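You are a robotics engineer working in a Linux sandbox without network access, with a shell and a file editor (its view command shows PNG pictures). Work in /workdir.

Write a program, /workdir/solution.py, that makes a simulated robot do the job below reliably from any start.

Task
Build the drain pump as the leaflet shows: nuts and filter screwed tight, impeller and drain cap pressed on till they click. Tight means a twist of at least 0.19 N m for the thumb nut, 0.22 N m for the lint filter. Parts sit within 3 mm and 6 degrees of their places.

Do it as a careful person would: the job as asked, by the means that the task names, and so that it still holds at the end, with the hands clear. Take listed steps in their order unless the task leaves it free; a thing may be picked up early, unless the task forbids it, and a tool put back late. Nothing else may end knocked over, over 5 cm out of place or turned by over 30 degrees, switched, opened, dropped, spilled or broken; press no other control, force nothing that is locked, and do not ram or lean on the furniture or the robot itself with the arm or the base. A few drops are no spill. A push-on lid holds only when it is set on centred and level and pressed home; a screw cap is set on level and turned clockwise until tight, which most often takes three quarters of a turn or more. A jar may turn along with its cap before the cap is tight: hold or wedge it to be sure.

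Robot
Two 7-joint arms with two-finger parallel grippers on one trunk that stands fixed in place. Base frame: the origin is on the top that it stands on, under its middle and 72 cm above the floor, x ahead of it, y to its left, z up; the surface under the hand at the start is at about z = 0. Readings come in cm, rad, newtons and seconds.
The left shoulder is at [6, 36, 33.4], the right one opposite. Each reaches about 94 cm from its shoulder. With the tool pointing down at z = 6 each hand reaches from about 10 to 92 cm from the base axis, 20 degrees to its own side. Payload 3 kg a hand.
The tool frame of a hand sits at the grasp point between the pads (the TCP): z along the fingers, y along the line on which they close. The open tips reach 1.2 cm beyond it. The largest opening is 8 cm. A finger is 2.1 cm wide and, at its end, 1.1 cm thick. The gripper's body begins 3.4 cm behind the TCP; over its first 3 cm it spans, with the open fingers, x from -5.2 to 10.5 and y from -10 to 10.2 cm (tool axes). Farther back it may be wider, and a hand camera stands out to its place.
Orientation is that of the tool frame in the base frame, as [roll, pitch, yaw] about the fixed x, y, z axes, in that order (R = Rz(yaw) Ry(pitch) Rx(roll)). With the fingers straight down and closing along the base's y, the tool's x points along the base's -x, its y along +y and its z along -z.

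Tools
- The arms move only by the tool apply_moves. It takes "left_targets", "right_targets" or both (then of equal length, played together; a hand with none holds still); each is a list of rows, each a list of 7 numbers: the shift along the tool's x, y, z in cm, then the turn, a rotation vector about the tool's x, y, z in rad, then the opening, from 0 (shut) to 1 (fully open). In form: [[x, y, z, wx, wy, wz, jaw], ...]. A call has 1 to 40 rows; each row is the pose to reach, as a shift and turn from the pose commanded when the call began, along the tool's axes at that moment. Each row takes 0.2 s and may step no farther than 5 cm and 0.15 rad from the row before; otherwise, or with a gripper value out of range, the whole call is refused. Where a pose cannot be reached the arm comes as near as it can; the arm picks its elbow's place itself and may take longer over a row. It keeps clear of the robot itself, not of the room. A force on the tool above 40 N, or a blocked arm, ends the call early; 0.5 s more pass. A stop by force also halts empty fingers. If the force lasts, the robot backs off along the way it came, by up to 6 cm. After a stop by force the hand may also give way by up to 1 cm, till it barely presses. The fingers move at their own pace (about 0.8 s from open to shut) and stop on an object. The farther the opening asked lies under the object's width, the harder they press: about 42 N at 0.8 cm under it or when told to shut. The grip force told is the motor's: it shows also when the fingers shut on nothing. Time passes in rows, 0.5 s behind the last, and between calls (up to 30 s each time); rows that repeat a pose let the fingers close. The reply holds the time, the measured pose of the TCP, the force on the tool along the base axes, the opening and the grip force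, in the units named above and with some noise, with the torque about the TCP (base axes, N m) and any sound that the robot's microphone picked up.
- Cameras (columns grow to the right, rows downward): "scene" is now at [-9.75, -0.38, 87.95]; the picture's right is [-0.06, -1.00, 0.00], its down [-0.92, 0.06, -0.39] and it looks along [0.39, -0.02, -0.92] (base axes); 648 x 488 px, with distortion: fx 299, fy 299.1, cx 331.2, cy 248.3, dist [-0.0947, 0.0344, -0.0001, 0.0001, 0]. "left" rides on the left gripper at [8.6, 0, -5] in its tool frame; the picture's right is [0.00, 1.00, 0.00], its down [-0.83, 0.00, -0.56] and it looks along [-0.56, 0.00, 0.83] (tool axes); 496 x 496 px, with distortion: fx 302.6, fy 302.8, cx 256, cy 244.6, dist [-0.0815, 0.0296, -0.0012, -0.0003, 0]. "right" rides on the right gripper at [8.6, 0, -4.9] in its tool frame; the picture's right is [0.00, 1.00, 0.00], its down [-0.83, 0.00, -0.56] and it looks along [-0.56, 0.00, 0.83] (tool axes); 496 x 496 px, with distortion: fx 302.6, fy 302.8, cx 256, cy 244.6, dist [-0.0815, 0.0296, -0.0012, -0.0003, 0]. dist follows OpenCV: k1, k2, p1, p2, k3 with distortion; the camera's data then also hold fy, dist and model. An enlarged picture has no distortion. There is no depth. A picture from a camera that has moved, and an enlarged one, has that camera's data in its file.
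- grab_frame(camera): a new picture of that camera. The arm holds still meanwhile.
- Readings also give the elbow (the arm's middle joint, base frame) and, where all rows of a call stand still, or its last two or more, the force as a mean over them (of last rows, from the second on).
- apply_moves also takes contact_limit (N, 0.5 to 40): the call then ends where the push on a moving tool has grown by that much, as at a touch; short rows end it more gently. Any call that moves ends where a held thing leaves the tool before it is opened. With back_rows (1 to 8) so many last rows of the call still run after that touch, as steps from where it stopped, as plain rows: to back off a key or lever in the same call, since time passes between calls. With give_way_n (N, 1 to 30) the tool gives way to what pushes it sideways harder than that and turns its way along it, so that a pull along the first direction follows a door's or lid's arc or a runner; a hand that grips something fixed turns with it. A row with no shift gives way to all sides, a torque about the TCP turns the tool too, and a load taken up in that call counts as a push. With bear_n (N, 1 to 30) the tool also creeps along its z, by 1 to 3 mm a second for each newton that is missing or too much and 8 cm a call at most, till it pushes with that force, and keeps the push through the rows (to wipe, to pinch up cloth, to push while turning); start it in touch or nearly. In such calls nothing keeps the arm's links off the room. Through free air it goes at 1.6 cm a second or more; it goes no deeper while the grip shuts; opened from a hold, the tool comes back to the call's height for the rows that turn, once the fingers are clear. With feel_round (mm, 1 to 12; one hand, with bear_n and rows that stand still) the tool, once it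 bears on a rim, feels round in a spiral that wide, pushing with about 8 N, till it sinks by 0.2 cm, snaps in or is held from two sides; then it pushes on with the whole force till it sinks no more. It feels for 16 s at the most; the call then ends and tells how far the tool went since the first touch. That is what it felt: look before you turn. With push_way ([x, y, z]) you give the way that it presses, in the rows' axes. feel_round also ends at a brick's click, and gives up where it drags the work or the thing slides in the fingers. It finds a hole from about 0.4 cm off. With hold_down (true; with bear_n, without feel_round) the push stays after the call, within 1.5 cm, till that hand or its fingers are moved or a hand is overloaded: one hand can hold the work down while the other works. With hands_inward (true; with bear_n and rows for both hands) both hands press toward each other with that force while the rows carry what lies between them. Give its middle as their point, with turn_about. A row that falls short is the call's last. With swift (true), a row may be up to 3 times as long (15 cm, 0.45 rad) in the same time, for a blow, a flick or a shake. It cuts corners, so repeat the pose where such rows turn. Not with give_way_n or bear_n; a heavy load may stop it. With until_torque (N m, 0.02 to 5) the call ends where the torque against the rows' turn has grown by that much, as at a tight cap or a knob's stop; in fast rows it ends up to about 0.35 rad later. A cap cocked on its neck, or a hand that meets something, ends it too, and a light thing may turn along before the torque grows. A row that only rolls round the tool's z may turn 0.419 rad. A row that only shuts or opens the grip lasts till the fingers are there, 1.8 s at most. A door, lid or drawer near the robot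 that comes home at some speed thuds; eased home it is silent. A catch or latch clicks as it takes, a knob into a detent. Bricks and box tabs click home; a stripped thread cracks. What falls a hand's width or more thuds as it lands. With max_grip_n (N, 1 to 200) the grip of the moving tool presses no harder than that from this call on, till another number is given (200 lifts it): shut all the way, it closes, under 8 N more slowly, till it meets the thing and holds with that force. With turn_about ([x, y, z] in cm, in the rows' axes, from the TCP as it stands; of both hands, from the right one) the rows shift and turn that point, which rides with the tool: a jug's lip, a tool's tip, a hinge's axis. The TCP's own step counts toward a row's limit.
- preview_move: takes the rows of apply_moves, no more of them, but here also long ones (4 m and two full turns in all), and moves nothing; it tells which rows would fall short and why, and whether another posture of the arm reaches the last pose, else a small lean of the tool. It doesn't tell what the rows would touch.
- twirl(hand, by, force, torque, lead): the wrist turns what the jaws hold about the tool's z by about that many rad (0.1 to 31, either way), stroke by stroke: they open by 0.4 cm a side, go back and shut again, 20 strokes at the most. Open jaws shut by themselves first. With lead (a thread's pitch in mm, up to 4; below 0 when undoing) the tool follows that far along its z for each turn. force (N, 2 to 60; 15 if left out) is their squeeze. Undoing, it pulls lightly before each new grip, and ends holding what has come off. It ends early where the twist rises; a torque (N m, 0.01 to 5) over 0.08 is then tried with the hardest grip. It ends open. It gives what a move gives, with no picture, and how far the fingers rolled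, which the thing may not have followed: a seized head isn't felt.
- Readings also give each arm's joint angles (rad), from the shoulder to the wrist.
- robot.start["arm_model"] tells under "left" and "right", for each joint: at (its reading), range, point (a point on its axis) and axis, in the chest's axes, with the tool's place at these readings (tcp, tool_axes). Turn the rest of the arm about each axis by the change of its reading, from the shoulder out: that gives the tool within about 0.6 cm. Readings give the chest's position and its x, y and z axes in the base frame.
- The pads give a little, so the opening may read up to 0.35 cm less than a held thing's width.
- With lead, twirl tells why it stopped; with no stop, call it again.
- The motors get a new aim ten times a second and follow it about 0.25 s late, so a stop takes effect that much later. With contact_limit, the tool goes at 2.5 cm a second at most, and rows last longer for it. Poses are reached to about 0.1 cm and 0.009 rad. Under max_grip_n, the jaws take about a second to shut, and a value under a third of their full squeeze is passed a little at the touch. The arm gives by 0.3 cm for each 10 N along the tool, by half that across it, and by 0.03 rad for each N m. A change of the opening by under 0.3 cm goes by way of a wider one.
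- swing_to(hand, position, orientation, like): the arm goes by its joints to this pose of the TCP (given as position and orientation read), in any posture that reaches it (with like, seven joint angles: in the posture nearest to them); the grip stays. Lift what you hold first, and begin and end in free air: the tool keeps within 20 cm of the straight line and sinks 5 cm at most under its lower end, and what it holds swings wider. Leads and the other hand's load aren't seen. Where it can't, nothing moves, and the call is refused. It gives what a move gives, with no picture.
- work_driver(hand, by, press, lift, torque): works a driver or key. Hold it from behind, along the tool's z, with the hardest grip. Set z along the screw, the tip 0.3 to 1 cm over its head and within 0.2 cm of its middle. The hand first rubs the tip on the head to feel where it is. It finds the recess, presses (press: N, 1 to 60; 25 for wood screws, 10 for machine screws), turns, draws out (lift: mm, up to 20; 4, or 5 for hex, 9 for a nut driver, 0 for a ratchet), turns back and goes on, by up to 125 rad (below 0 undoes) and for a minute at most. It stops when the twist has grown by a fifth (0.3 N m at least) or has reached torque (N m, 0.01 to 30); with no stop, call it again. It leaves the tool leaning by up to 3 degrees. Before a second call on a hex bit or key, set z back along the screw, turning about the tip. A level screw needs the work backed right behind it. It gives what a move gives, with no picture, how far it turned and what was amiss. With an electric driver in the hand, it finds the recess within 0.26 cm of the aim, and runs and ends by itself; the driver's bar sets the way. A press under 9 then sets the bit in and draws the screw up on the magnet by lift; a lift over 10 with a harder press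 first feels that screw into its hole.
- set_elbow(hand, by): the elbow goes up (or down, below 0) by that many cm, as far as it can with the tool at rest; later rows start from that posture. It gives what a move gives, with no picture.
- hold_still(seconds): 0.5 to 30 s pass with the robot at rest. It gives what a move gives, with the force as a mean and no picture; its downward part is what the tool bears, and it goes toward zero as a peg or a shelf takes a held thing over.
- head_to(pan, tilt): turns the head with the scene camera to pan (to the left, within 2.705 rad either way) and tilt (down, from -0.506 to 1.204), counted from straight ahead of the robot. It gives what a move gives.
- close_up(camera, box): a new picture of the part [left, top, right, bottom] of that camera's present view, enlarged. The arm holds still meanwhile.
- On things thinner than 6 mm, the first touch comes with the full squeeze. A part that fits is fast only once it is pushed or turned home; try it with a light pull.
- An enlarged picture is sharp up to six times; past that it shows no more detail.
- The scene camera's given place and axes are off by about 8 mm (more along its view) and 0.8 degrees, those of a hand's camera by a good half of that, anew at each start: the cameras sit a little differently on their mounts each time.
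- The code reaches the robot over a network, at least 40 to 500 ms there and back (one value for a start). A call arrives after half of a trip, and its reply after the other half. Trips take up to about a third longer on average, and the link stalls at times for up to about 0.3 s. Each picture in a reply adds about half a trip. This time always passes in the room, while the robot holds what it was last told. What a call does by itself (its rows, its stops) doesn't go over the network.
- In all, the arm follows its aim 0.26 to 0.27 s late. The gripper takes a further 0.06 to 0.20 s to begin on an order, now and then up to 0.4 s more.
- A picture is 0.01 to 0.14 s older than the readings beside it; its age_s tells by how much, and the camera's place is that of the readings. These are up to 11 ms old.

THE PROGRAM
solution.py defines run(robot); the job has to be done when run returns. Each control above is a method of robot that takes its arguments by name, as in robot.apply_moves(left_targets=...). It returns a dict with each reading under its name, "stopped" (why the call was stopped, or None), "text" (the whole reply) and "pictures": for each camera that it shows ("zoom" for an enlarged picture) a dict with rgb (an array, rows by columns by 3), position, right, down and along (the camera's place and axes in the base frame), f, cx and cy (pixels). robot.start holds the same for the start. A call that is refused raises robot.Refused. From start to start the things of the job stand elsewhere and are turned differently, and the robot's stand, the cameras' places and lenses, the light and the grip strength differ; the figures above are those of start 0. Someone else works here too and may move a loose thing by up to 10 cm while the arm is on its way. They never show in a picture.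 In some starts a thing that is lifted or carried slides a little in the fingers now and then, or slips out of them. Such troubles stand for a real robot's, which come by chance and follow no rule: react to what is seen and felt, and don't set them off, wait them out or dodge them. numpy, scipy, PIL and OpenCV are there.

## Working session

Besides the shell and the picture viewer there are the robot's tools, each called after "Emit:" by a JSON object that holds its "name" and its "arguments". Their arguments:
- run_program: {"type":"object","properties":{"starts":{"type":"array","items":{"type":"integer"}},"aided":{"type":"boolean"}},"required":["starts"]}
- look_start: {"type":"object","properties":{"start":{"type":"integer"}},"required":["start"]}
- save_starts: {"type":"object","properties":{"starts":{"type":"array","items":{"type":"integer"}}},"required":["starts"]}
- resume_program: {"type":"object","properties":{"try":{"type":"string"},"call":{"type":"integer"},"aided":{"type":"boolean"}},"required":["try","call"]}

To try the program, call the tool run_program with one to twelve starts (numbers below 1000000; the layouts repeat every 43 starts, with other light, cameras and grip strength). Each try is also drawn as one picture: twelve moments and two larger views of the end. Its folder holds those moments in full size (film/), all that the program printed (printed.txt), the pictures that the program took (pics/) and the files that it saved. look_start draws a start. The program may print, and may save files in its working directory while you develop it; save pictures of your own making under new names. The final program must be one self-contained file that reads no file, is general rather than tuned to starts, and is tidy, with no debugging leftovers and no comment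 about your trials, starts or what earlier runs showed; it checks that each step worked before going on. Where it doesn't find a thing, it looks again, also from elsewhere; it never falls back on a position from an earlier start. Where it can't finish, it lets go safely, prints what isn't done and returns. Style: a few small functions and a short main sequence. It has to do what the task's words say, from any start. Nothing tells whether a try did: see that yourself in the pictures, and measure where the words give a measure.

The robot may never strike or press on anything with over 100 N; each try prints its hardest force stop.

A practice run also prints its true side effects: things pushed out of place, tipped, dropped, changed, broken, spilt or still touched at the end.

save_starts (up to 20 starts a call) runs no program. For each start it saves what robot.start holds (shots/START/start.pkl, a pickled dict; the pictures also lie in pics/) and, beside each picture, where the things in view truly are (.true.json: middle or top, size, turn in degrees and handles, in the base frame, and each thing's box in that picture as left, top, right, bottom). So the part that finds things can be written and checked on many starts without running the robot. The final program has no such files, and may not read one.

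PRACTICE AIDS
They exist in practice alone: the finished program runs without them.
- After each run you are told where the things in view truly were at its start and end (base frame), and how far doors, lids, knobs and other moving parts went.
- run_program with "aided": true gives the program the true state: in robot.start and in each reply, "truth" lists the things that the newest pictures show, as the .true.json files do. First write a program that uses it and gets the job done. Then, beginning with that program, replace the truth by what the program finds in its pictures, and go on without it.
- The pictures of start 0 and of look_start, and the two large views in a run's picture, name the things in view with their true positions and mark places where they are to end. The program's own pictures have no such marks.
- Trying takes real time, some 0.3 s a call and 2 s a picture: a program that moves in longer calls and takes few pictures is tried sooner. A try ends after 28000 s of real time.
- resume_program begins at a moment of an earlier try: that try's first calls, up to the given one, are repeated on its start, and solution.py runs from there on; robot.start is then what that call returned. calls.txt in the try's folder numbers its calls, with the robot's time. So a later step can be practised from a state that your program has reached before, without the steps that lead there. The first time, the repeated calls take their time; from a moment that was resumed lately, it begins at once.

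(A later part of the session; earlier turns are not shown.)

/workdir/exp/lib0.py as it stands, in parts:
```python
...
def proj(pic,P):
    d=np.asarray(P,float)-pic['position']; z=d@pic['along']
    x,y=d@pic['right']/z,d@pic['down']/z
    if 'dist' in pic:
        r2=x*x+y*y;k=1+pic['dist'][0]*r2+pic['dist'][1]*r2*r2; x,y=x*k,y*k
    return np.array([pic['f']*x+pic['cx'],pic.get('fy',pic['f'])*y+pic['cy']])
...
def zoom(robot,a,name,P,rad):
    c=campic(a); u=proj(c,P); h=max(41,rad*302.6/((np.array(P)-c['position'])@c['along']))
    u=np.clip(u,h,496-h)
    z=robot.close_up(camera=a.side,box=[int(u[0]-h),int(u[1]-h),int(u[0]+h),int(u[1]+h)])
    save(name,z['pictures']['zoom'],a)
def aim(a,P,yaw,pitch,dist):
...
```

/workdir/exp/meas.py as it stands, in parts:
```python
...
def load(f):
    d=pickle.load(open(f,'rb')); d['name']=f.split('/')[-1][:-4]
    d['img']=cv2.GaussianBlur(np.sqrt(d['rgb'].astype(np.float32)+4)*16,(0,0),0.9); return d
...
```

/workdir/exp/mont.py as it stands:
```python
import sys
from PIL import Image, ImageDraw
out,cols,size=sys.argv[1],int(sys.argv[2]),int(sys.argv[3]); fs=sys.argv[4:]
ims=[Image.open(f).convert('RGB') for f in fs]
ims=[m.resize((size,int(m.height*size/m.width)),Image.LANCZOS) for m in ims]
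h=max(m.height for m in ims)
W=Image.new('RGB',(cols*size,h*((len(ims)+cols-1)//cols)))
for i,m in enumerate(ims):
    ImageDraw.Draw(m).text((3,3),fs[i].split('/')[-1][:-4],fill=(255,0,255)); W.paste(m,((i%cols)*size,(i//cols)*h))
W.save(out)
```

View /workdir/pics/m.png

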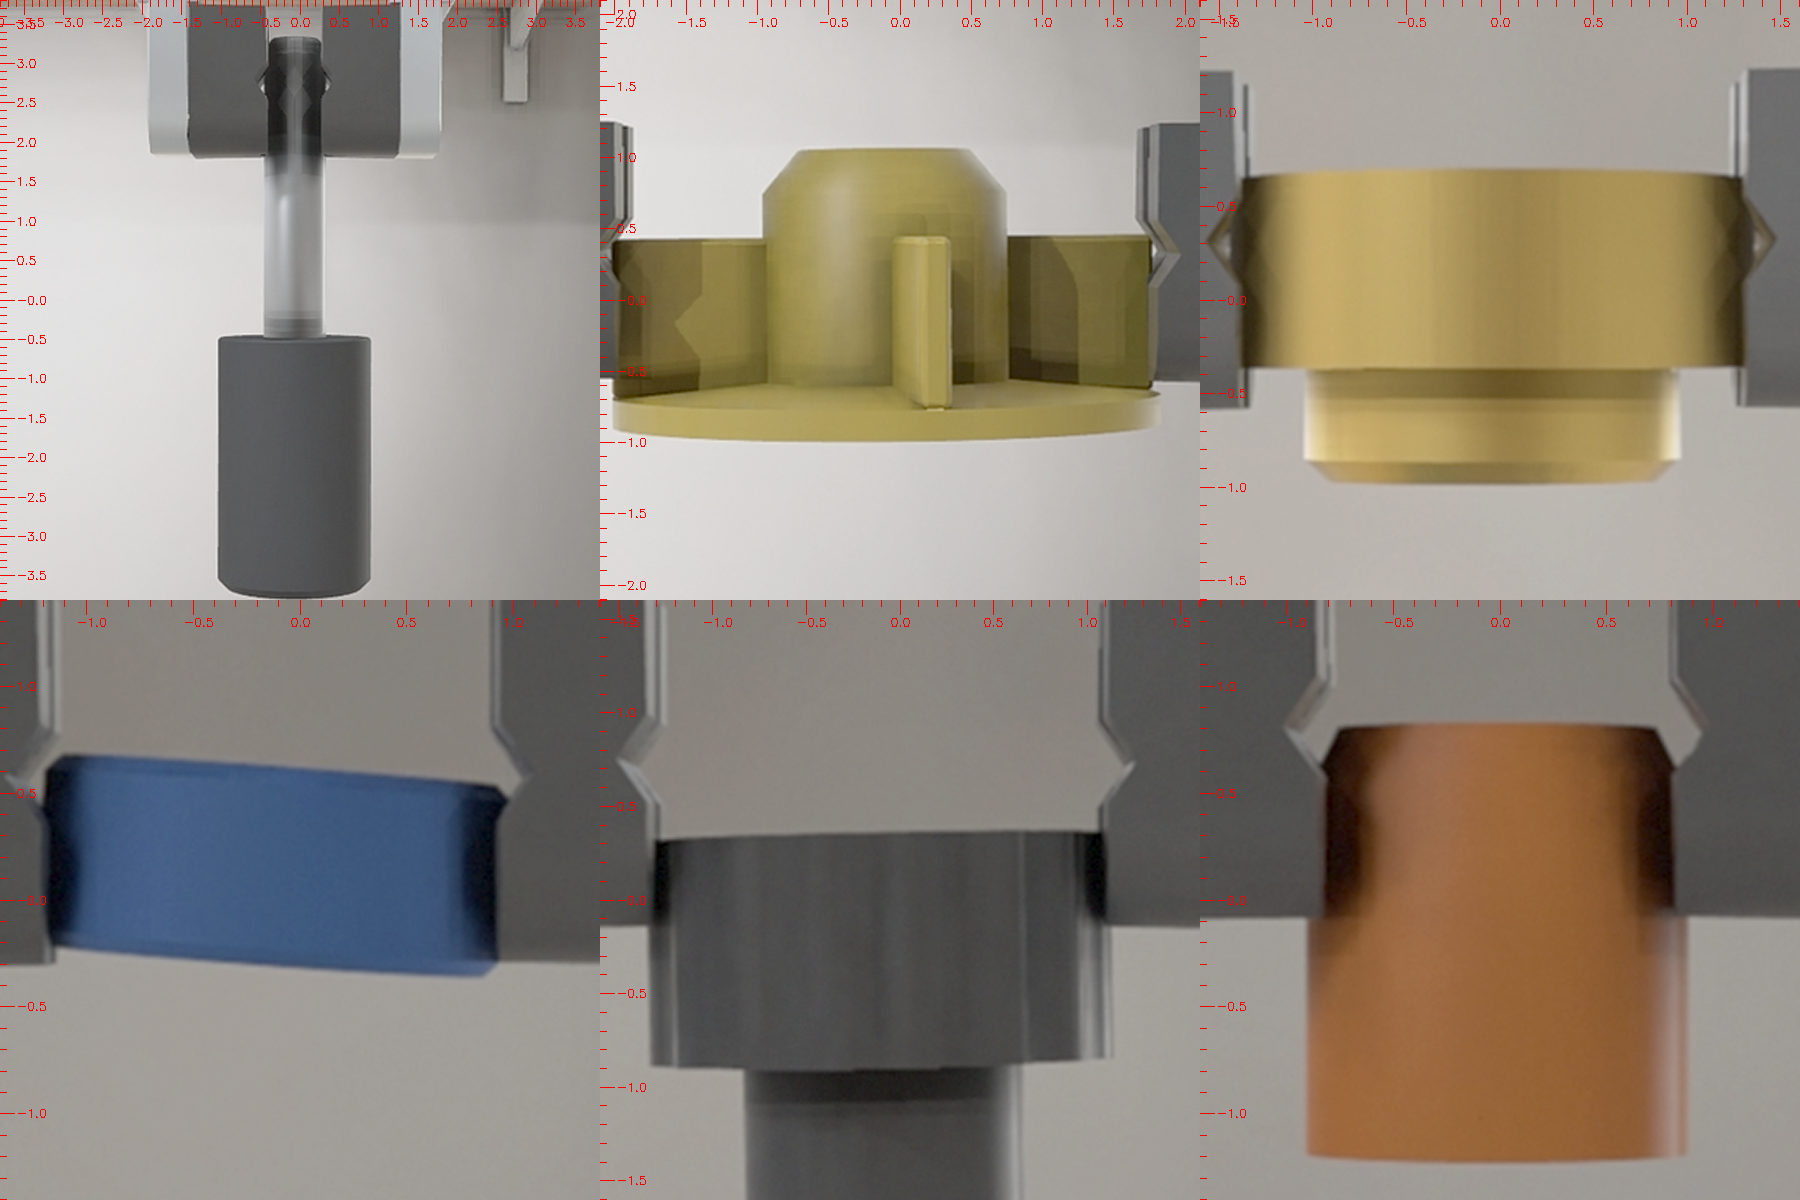

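View /workdir/pics/a.png

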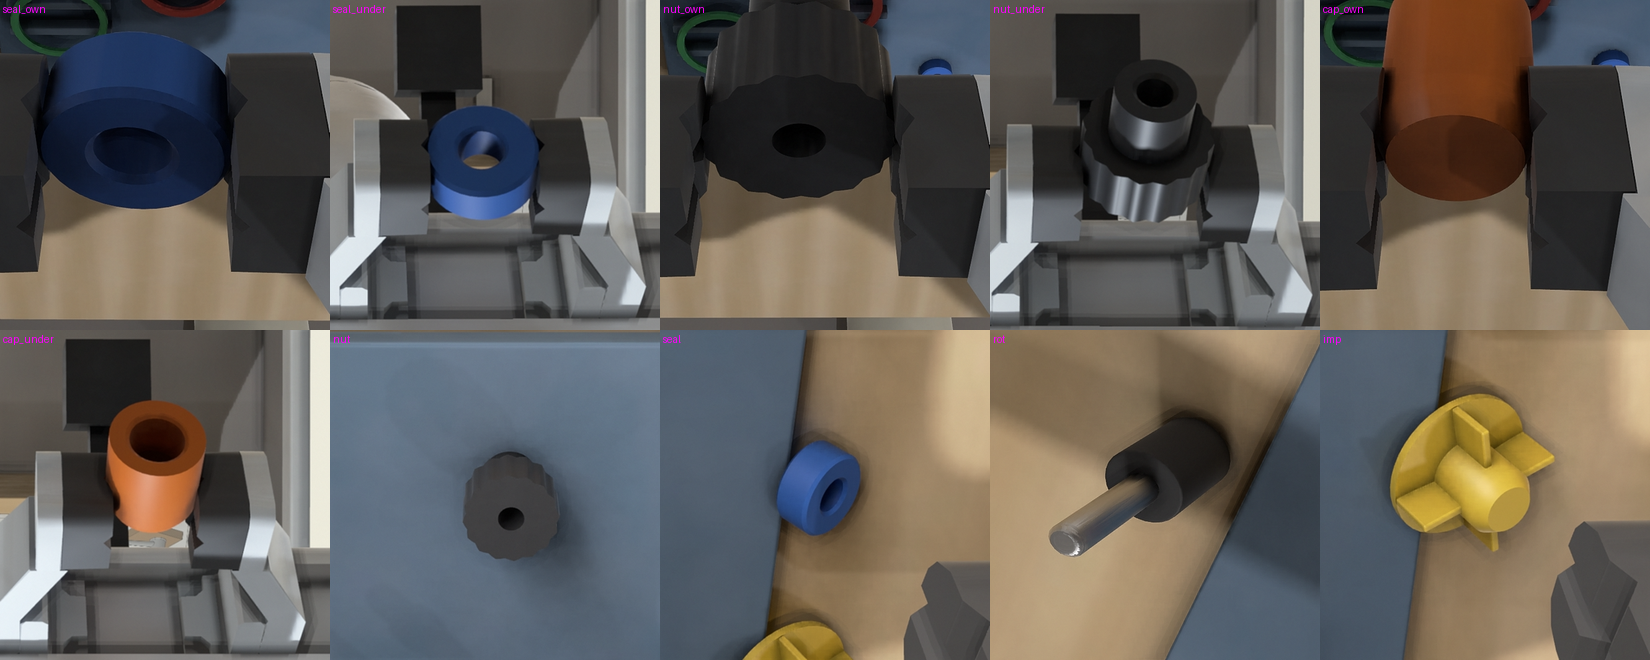

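```bash
cd /workdir
df -h /workdir | tail -1; du -sh runs; ls runs/016_start101/pics | head -8; head -12 runs/016_start101/calls.txt; cat runs/016_start101/pics/$(ls runs/016_start101/pics | grep zoom.json | head -1); python3 - <<'E'
import numpy as np,pickle,sys
sys.path.insert(0,'exp')
from lib0 import *
import cv2
s=pickle.load(open('shots/0/start.pkl','rb'));p=s['pictures']['scene']
# bird's-eye view of the bases and mast
X,Y=np.meshgrid(np.arange(75,-25,-.125),np.arange(70,-70,-.125),indexing='ij')
uv=proj(p,np.stack([X,Y,0*X],-1).reshape(-1,3)).astype(np.float32).reshape(2,*X.shape)
im=cv2.remap(p['rgb'],uv[0],uv[1],cv2.INTER_CUBIC)
for x in range(-20,71,10): cv2.line(im,(0,(75-x)*8),(1120,(75-x)*8),(255,0,255)); cv2.putText(im,str(x),(2,(75-x)*8),0,.5,(255,0,0))
for y in range(-60,61,10): cv2.line(im,((70-y)*8,0),((70-y)*8,800),(255,0,255)); cv2.putText(im,str(y),((70-y)*8,12),0,.5,(255,0,0))
cv2.imwrite('pics/m.png',im[...,::-1])
E
```

```text
/dev/vda        252G  1.7G   80G   3% /
243M	runs
000_left.json
000_left.png
000_right.json
000_right.png
000_scene.json
000_scene.png
006_zoom.json
006_zoom.png
1 2.3 s apply_moves
2 4.4 s apply_moves
3 8.2 s apply_moves
4 9.3 s apply_moves
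5 9.5 s close_up
6 12.4 s apply_moves
7 13.5 s apply_moves
8 13.7 s close_up
9 18.4 s apply_moves
10 19.5 s apply_moves
11 19.6 s close_up
12 20.9 s apply_moves
{"position": [15.79, 2.07, 29.05], "right": [-0.0036, 1.0, 0.0037], "down": [0.8267, 0.0009, 0.5626], "along": [0.5626, 0.0051, -0.8267], "f": 626.4, "cx": 253.1, "cy": 200.0, "age_s": 0.033}
```

View /workdir/pics/m.png

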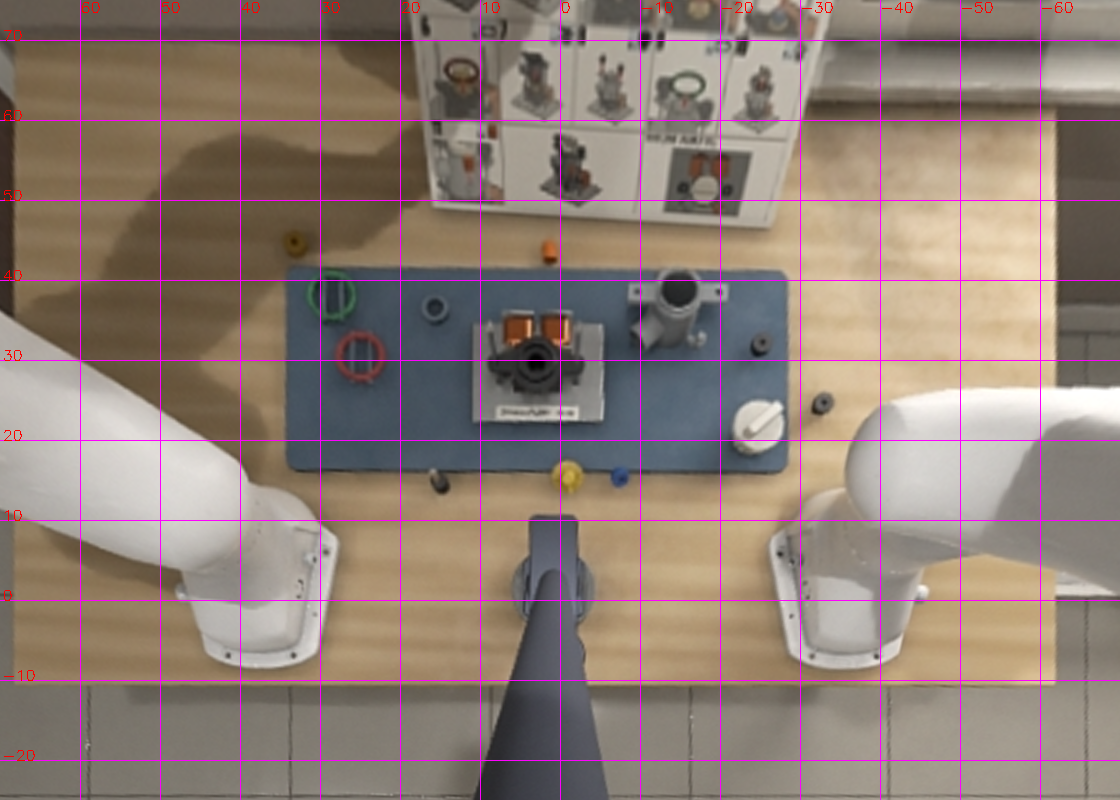

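```bash
cd /workdir; ls runs/016_start101/film runs/016_start101/*.png | head -30 | tr '\n' ' '; python3 exp/mont.py pics/a.png 2 700 runs/016_start101/film/*0[1].png runs/016_start101/film/*0[8].png 2>&1 | tail -1
```

```text
runs/016_start101/cap_own.png runs/016_start101/cap_side.png runs/016_start101/cap_under.png runs/016_start101/fil_own.png runs/016_start101/fil_side.png runs/016_start101/fil_side225.png runs/016_start101/fil_under.png runs/016_start101/film.png runs/016_start101/hous_own.png runs/016_start101/hous_side.png runs/016_start101/hous_side180.png runs/016_start101/hous_side225.png runs/016_start101/hous_side315.png runs/016_start101/hous_under.png runs/016_start101/m_left_110.png runs/016_start101/m_left_180.png runs/016_start101/m_left_240.png runs/016_start101/m_left_top.png runs/016_start101/m_right_140.png runs/016_start101/m_right_180.png runs/016_start101/m_right_250.png runs/016_start101/m_right_top.png runs/016_start101/nut_own.png runs/016_start101/nut_side.png runs/016_start101/nut_under.png runs/016_start101/seal_own.png runs/016_start101/seal_side.png runs/016_start101/seal_under.png  runs/016_start101/film: FileNotFoundError: [Errno 2] No such file or directory: 'runs/016_start101/film/*0[1].png'
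```

View /workdir/runs/016_start101/film.png

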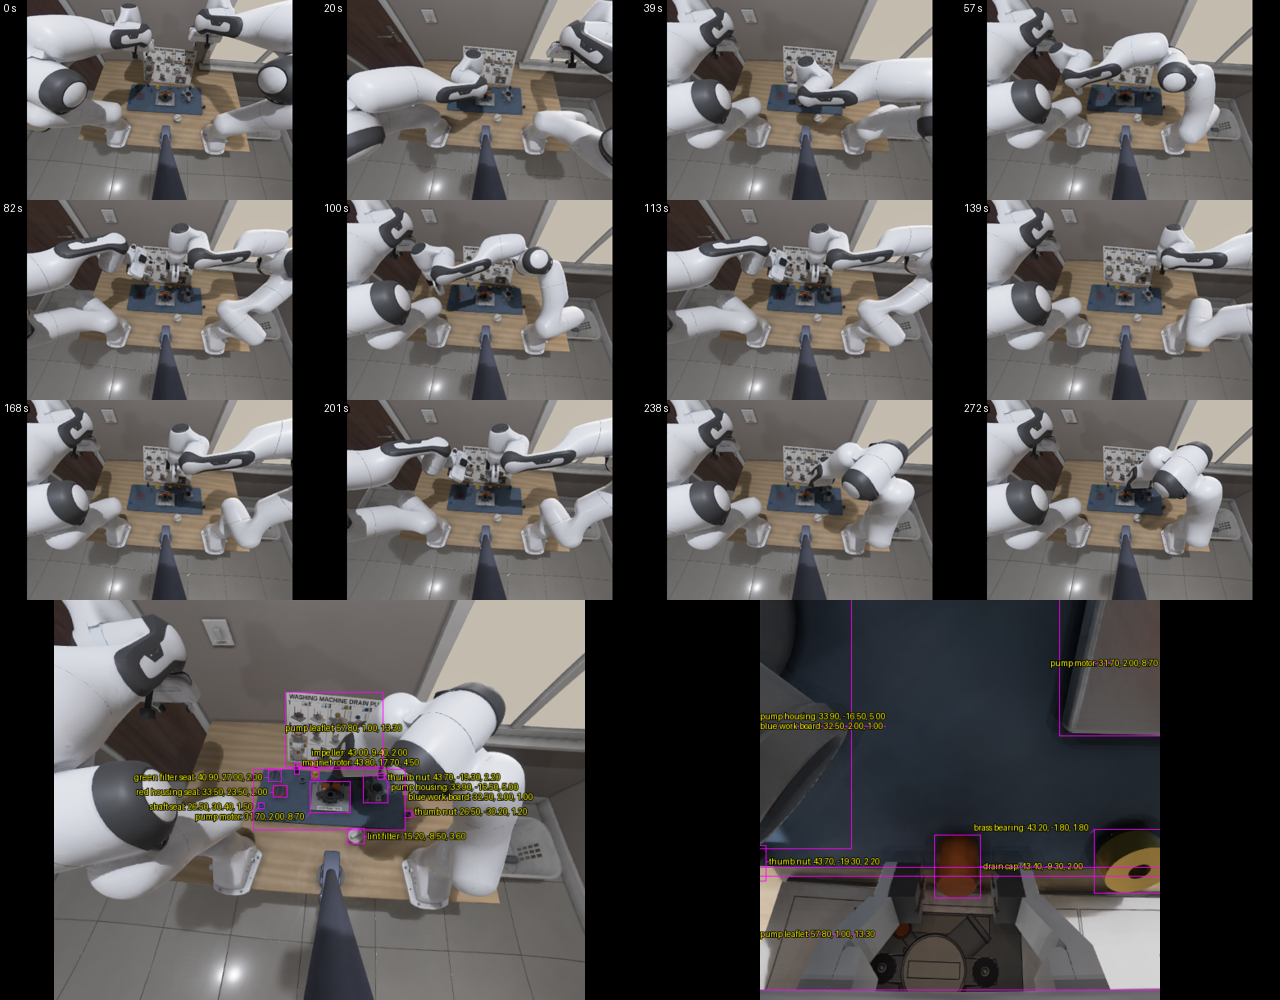

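```bash
mkdir -p /workdir/src; cd /workdir; cat > src/a_base.py <<'E'
"""Builds the drain pump as its leaflet shows.  Lengths are in cm, poses are 4 x 4 matrices."""
from dataclasses import dataclass, field

import cv2
import numpy as np
from scipy import ndimage
from scipy.spatial.transform import Rotation


class Trouble(Exception):
    """A step did not work out."""


# ---------------------------------------------------------------- poses

def pose(position=(0, 0, 0), rotvec=(0, 0, 0)):
    matrix = np.eye(4)
    matrix[:3, :3] = Rotation.from_rotvec(np.array(rotvec, float)).as_matrix()
    matrix[:3, 3] = position
    return matrix


def shift(x=0., y=0., z=0.):
    return pose((x, y, z))


def spin(degrees):
    return pose(rotvec=(0, 0, np.radians(degrees)))


def tip(degrees):
    return pose(rotvec=(0, np.radians(degrees), 0))


def hand_down(yaw, pitch=0):
    """Fingers down, the camera's side toward yaw; a positive pitch raises the camera."""
    return spin(yaw) @ pose(rotvec=(np.pi, 0, 0)) @ tip(pitch)


def inv(matrix):
    return np.linalg.inv(matrix)


def carry(matrix, points):
    return points @ np.swapaxes(matrix[..., :3, :3], -1, -2) + matrix[..., None, :3, 3]


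def rotvec(matrix):
    return Rotation.from_matrix(matrix[..., :3, :3]).as_rotvec()


def norm(vectors):
    return np.linalg.norm(vectors, axis=-1)


def unit(vectors):
    return vectors / (norm(vectors)[..., None] + 1e-12)


def angle(a, b):
    return np.degrees(np.arccos(np.clip(unit(np.asarray(a)) @ unit(np.asarray(b)), -1, 1)))


def heading(vector):
    return np.degrees(np.arctan2(vector[1], vector[0]))

E
cat > src/c_arm.py <<'E'

# ---------------------------------------------------------------- arms

class Arm:
    """One arm: its readings, its kinematics and its moves."""

    def __init__(self, robot, side):
        self.robot, self.side = robot, side
        model = robot.start["arm_model"][side]
        chest = np.array(robot.start["chest position"])
        self.rest, self.limits = np.array(model["at"]), np.array(model["range"])
        self.pivots, self.axes = np.array(model["point"]) + chest, unit(np.array(model["axis"]))
        self.rest_tool = pose(model["tcp"] + chest, rotvec(np.array(model["tool_axes"]).T))
        self.outward = 1 if side == "left" else -1
        self.opening = 8.
        self.read(robot.start)

    def read(self, reply):
        self.tool = pose(reply[self.side + "_position"])
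        self.tool[:3, :3] = Rotation.from_euler("xyz", reply[self.side + "_orientation"]).as_matrix()
        self.joints = np.array(reply[self.side + "_joint angles"])
        self.gap = reply[self.side + "_finger_gap"]
        return reply

    def chain(self, joints):
        """Tool poses, pivots and axes for an array of postures."""
        frame, pivots, axes = np.tile(np.eye(4), (len(joints), 1, 1)), [], []
        for pivot, axis, turn in zip(self.pivots, self.axes, (joints - self.rest).T):
            pivots.append(carry(frame, pivot[None])[:, 0])
            axes.append(frame[:, :3, :3] @ axis)
            step = np.tile(np.eye(4), (len(joints), 1, 1))
            step[:, :3, :3] = Rotation.from_rotvec(turn[:, None] * axis).as_matrix()
            step[:, :3, 3] = pivot - step[:, :3, :3] @ pivot
            frame = frame @ step
        return frame @ self.rest_tool, np.stack(pivots, 1), np.stack(axes, 1)

    def solve(self, tools):
        """Elbow-up postures for an array of tool poses, and which of them the arm can take."""
        joints = np.tile([0, .2, 0, 2, 0, 1.1, -.8], (len(tools), 1))
        away = tools[:, :3, 3] - 20 * tools[:, :3, 2] - self.pivots[0]
        joints[:, 0] = np.arctan2(away[:, 1], away[:, 0]) * self.axes[0, 2]
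        for _ in range(14):
            now, pivots, axes = self.chain(joints)
            error = np.c_[tools[:, :3, 3] - now[:, :3, 3], 30 * rotvec(tools @ inv(now))]
            slope = np.concatenate([np.cross(axes, now[:, None, :3, 3] - pivots), 30 * axes], 2)
            slope[:, 2] = 0
            step = np.linalg.solve(slope @ slope.transpose(0, 2, 1) + 4 * np.eye(7), slope @ error[..., None])[..., 0]
            joints += np.clip(step, -np.r_[[.4] * 6, 4], np.r_[[.4] * 6, 4])
        low, high = self.limits.T
        joints[:, 6] = (joints[:, 6] - low[6]) % (2 * np.pi) + low[6]
        within = ((joints > low + .08) & (joints < high - .08)).all(1)
        unfolded = (norm(pivots[:, 5] - pivots[:, 0]) > 23.5) & (joints[:, 3] > .65) & (joints[:, 5] > .25)
        return joints, within & unfolded & (norm(error) < .3)

    def swing(self, tool, joints):
        return self.read(self.robot.swing_to(
            hand=self.side, position=tool[:3, 3].tolist(), like=joints.tolist(),
            orientation=Rotation.from_matrix(tool[:3, :3]).as_euler("xyz").tolist()))

    def go(self, tool, step=3., hold=0, opening=None, **options):
        """A straight move of the tool, from where it is measured to be."""
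        self.opening = self.opening if opening is None else min(opening, 8)
        way = inv(self.tool) @ tool
        way = np.r_[way[:3, 3], rotvec(way)]
        count = int(max(norm(way[:3]) / step, norm(way[3:]) / .12)) + 1
        parts = np.minimum(np.arange(1, count + hold + 1) / count, 1)[:40]
        rows = [[*(way * part).tolist(), self.opening / 8] for part in parts]
        return self.read(self.robot.apply_moves(**{self.side + "_targets": rows}, **options))

E
cat > exp/dev.py <<'E'

# ---- dev only: logs every call and reply
import pickle as _pk, time as _tm, traceback as _tb
class _Log:
    def __init__(s,robot): s._r=robot; s.start=robot.start; s.Refused=robot.Refused; s.log=[('start',{},s._strip(robot.start))]
    def _strip(s,r):
        r=dict(r)
        if 'pictures' in r: r['pictures']={k:{a:b for a,b in v.items() if a!='rgb'} for k,v in r['pictures'].items()}
        return r
    def __getattr__(s,n):
        def call(**kw):
            try: r=getattr(s._r,n)(**kw)
            except s.Refused as e: s.log.append((n,kw,{'refused':str(e)})); raise
            s.log.append((n,kw,s._strip(r))); s.last=r
            if 'clock' in r: s.clock=r['clock']
            return r
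        return call
    def note(s,*a): s.log.append(('note',a,{}))
_run=run
def run(robot):
    lg=_Log(robot); t=_tm.time()
    try: _run(lg)
    except Exception: print(_tb.format_exc()[-900:])
    _pk.dump(lg.log,open('log.pkl','wb')); print('calls',len(lg.log),'clock',getattr(lg,'clock',0),'real',round(_tm.time()-t),'cpu',round(_tm.process_time()))
E
cat > /tmp/t1.py <<'E'
import pickle,time
exec(open('src/a_base.py').read()+open('src/c_arm.py').read())
class R: start=pickle.load(open('shots/0/start.pkl','rb'))
np.set_printoptions(precision=2,suppress=True,linewidth=150)
for side in('left','right'):
    a=Arm(R,side); print(a.chain(a.joints[None])[0][0]-a.tool)
    T=np.array([shift(30.5,2,12)@hand_down(y,p) for y in range(0,360,15) for p in(-30,-15,0,15,30,45,52)])
    t=time.time(); q,ok=a.solve(T); print(time.time()-t); print(ok.reshape(24,-1).T*1)
    print(a.solve((shift(8,a.outward*80,40)@hand_down(180+90*a.outward))[None]))
E
python3 /tmp/t1.py
```

```text
[[ 0.   -0.   -0.   -0.  ]
 [-0.   -0.    0.    0.07]
 [ 0.    0.    0.   -0.02]
 [ 0.    0.    0.    0.  ]]
0.03194999694824219
[[1 1 1 1 1 1 1 0 0 0 0 0 0 0 0 0 0 0 1 1 1 1 1 1]
 [1 1 1 1 1 1 0 0 0 0 0 0 1 1 0 0 0 0 1 1 1 1 1 1]
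 [1 1 1 1 1 1 1 1 1 1 1 1 1 1 1 1 1 0 0 1 1 1 1 1]
 [1 1 1 1 1 1 1 1 1 1 1 1 1 1 1 1 1 1 0 0 0 0 0 0]
 [1 1 1 1 1 1 1 1 1 1 1 1 1 1 1 1 1 1 1 0 0 0 0 1]
 [1 1 1 1 1 1 1 1 1 1 1 1 1 1 1 1 1 1 1 0 0 0 1 1]
 [1 1 1 1 1 1 1 1 1 1 1 1 1 1 1 1 1 1 1 0 0 0 1 1]]
(array([[-1.53, -0.37,  0.  ,  2.28,  0.  ,  1.23,  0.05]]), array([ True]))
[[ 0.   -0.    0.    0.03]
 [-0.   -0.   -0.    0.  ]
 [-0.   -0.    0.    0.03]
 [ 0.    0.    0.    0.  ]]
0.03163576126098633
[[1 1 1 1 1 1 1 0 0 0 0 0 0 0 0 0 0 0 0 1 1 1 1 1]
 [1 1 1 1 1 1 1 0 0 0 0 1 1 1 0 0 0 0 0 1 1 1 1 1]
 [1 1 1 1 1 1 0 0 0 1 1 1 1 1 1 1 1 1 1 1 1 1 1 1]
 [1 1 0 0 0 0 0 1 1 1 1 1 1 1 1 1 1 1 1 1 1 1 1 1]
 [1 1 0 0 0 0 0 1 1 1 1 1 1 1 1 1 1 1 1 1 1 1 1 1]
 [1 1 1 1 0 0 1 1 1 1 1 1 1 1 1 1 1 1 1 1 1 1 1 1]
 [1 1 1 1 0 0 1 1 1 1 1 1 1 1 1 1 1 1 1 1 1 1 1 1]]
(array([[-1.53, -0.37,  0.  ,  2.28, -0.  ,  1.23,  0.05]]), array([ True]))
```

```bash
cd /workdir; cat > exp/e11.py <<'E'
def proj(pic,P):
    d=np.asarray(P,float)-pic['position']; z=d@pic['along']
    x,y=d@pic['right']/z,d@pic['down']/z
    r2=x*x+y*y;k=1+pic['dist'][0]*r2+pic['dist'][1]*r2*r2
    return np.c_[pic['f']*x*k+pic['cx'],pic['f']*y*k+pic['cy']]
def run(robot):
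    np.set_printoptions(precision=2,suppress=True)
    L,R=Arm(robot,'left'),Arm(robot,'right')
    def sw(a,T,pr=False):
        q,ok=a.solve(T[None]); t=getattr(robot,'clock',0); r=a.swing(T,q[0])
        if pr: print(a.side,ok,round(r['clock']-t,1),r['stopped'],a.tool[:3,3]-T[:3,3],a.joints-q[0])
    for a in(L,R): sw(a,shift(10,a.outward*80,40)@hand_down(180+85*a.outward),True)
    robot.head_to(pan=0,tilt=1.166)
    pic=robot.grab_frame(camera='scene')['pictures']['scene']
    for y in(-36,0,36):
        u=proj(pic,[[x,y+s*22,0] for x in(8,62) for s in(-1,1)]); lo,hi=u.min(0),u.max(0)
        robot.close_up(camera='scene',box=[int(lo[0]),int(lo[1]),int(hi[0]),int(hi[1])])
E
cat src/a_base.py src/c_arm.py exp/e11.py exp/dev.py > solution.py
```

```text
(no output)
```

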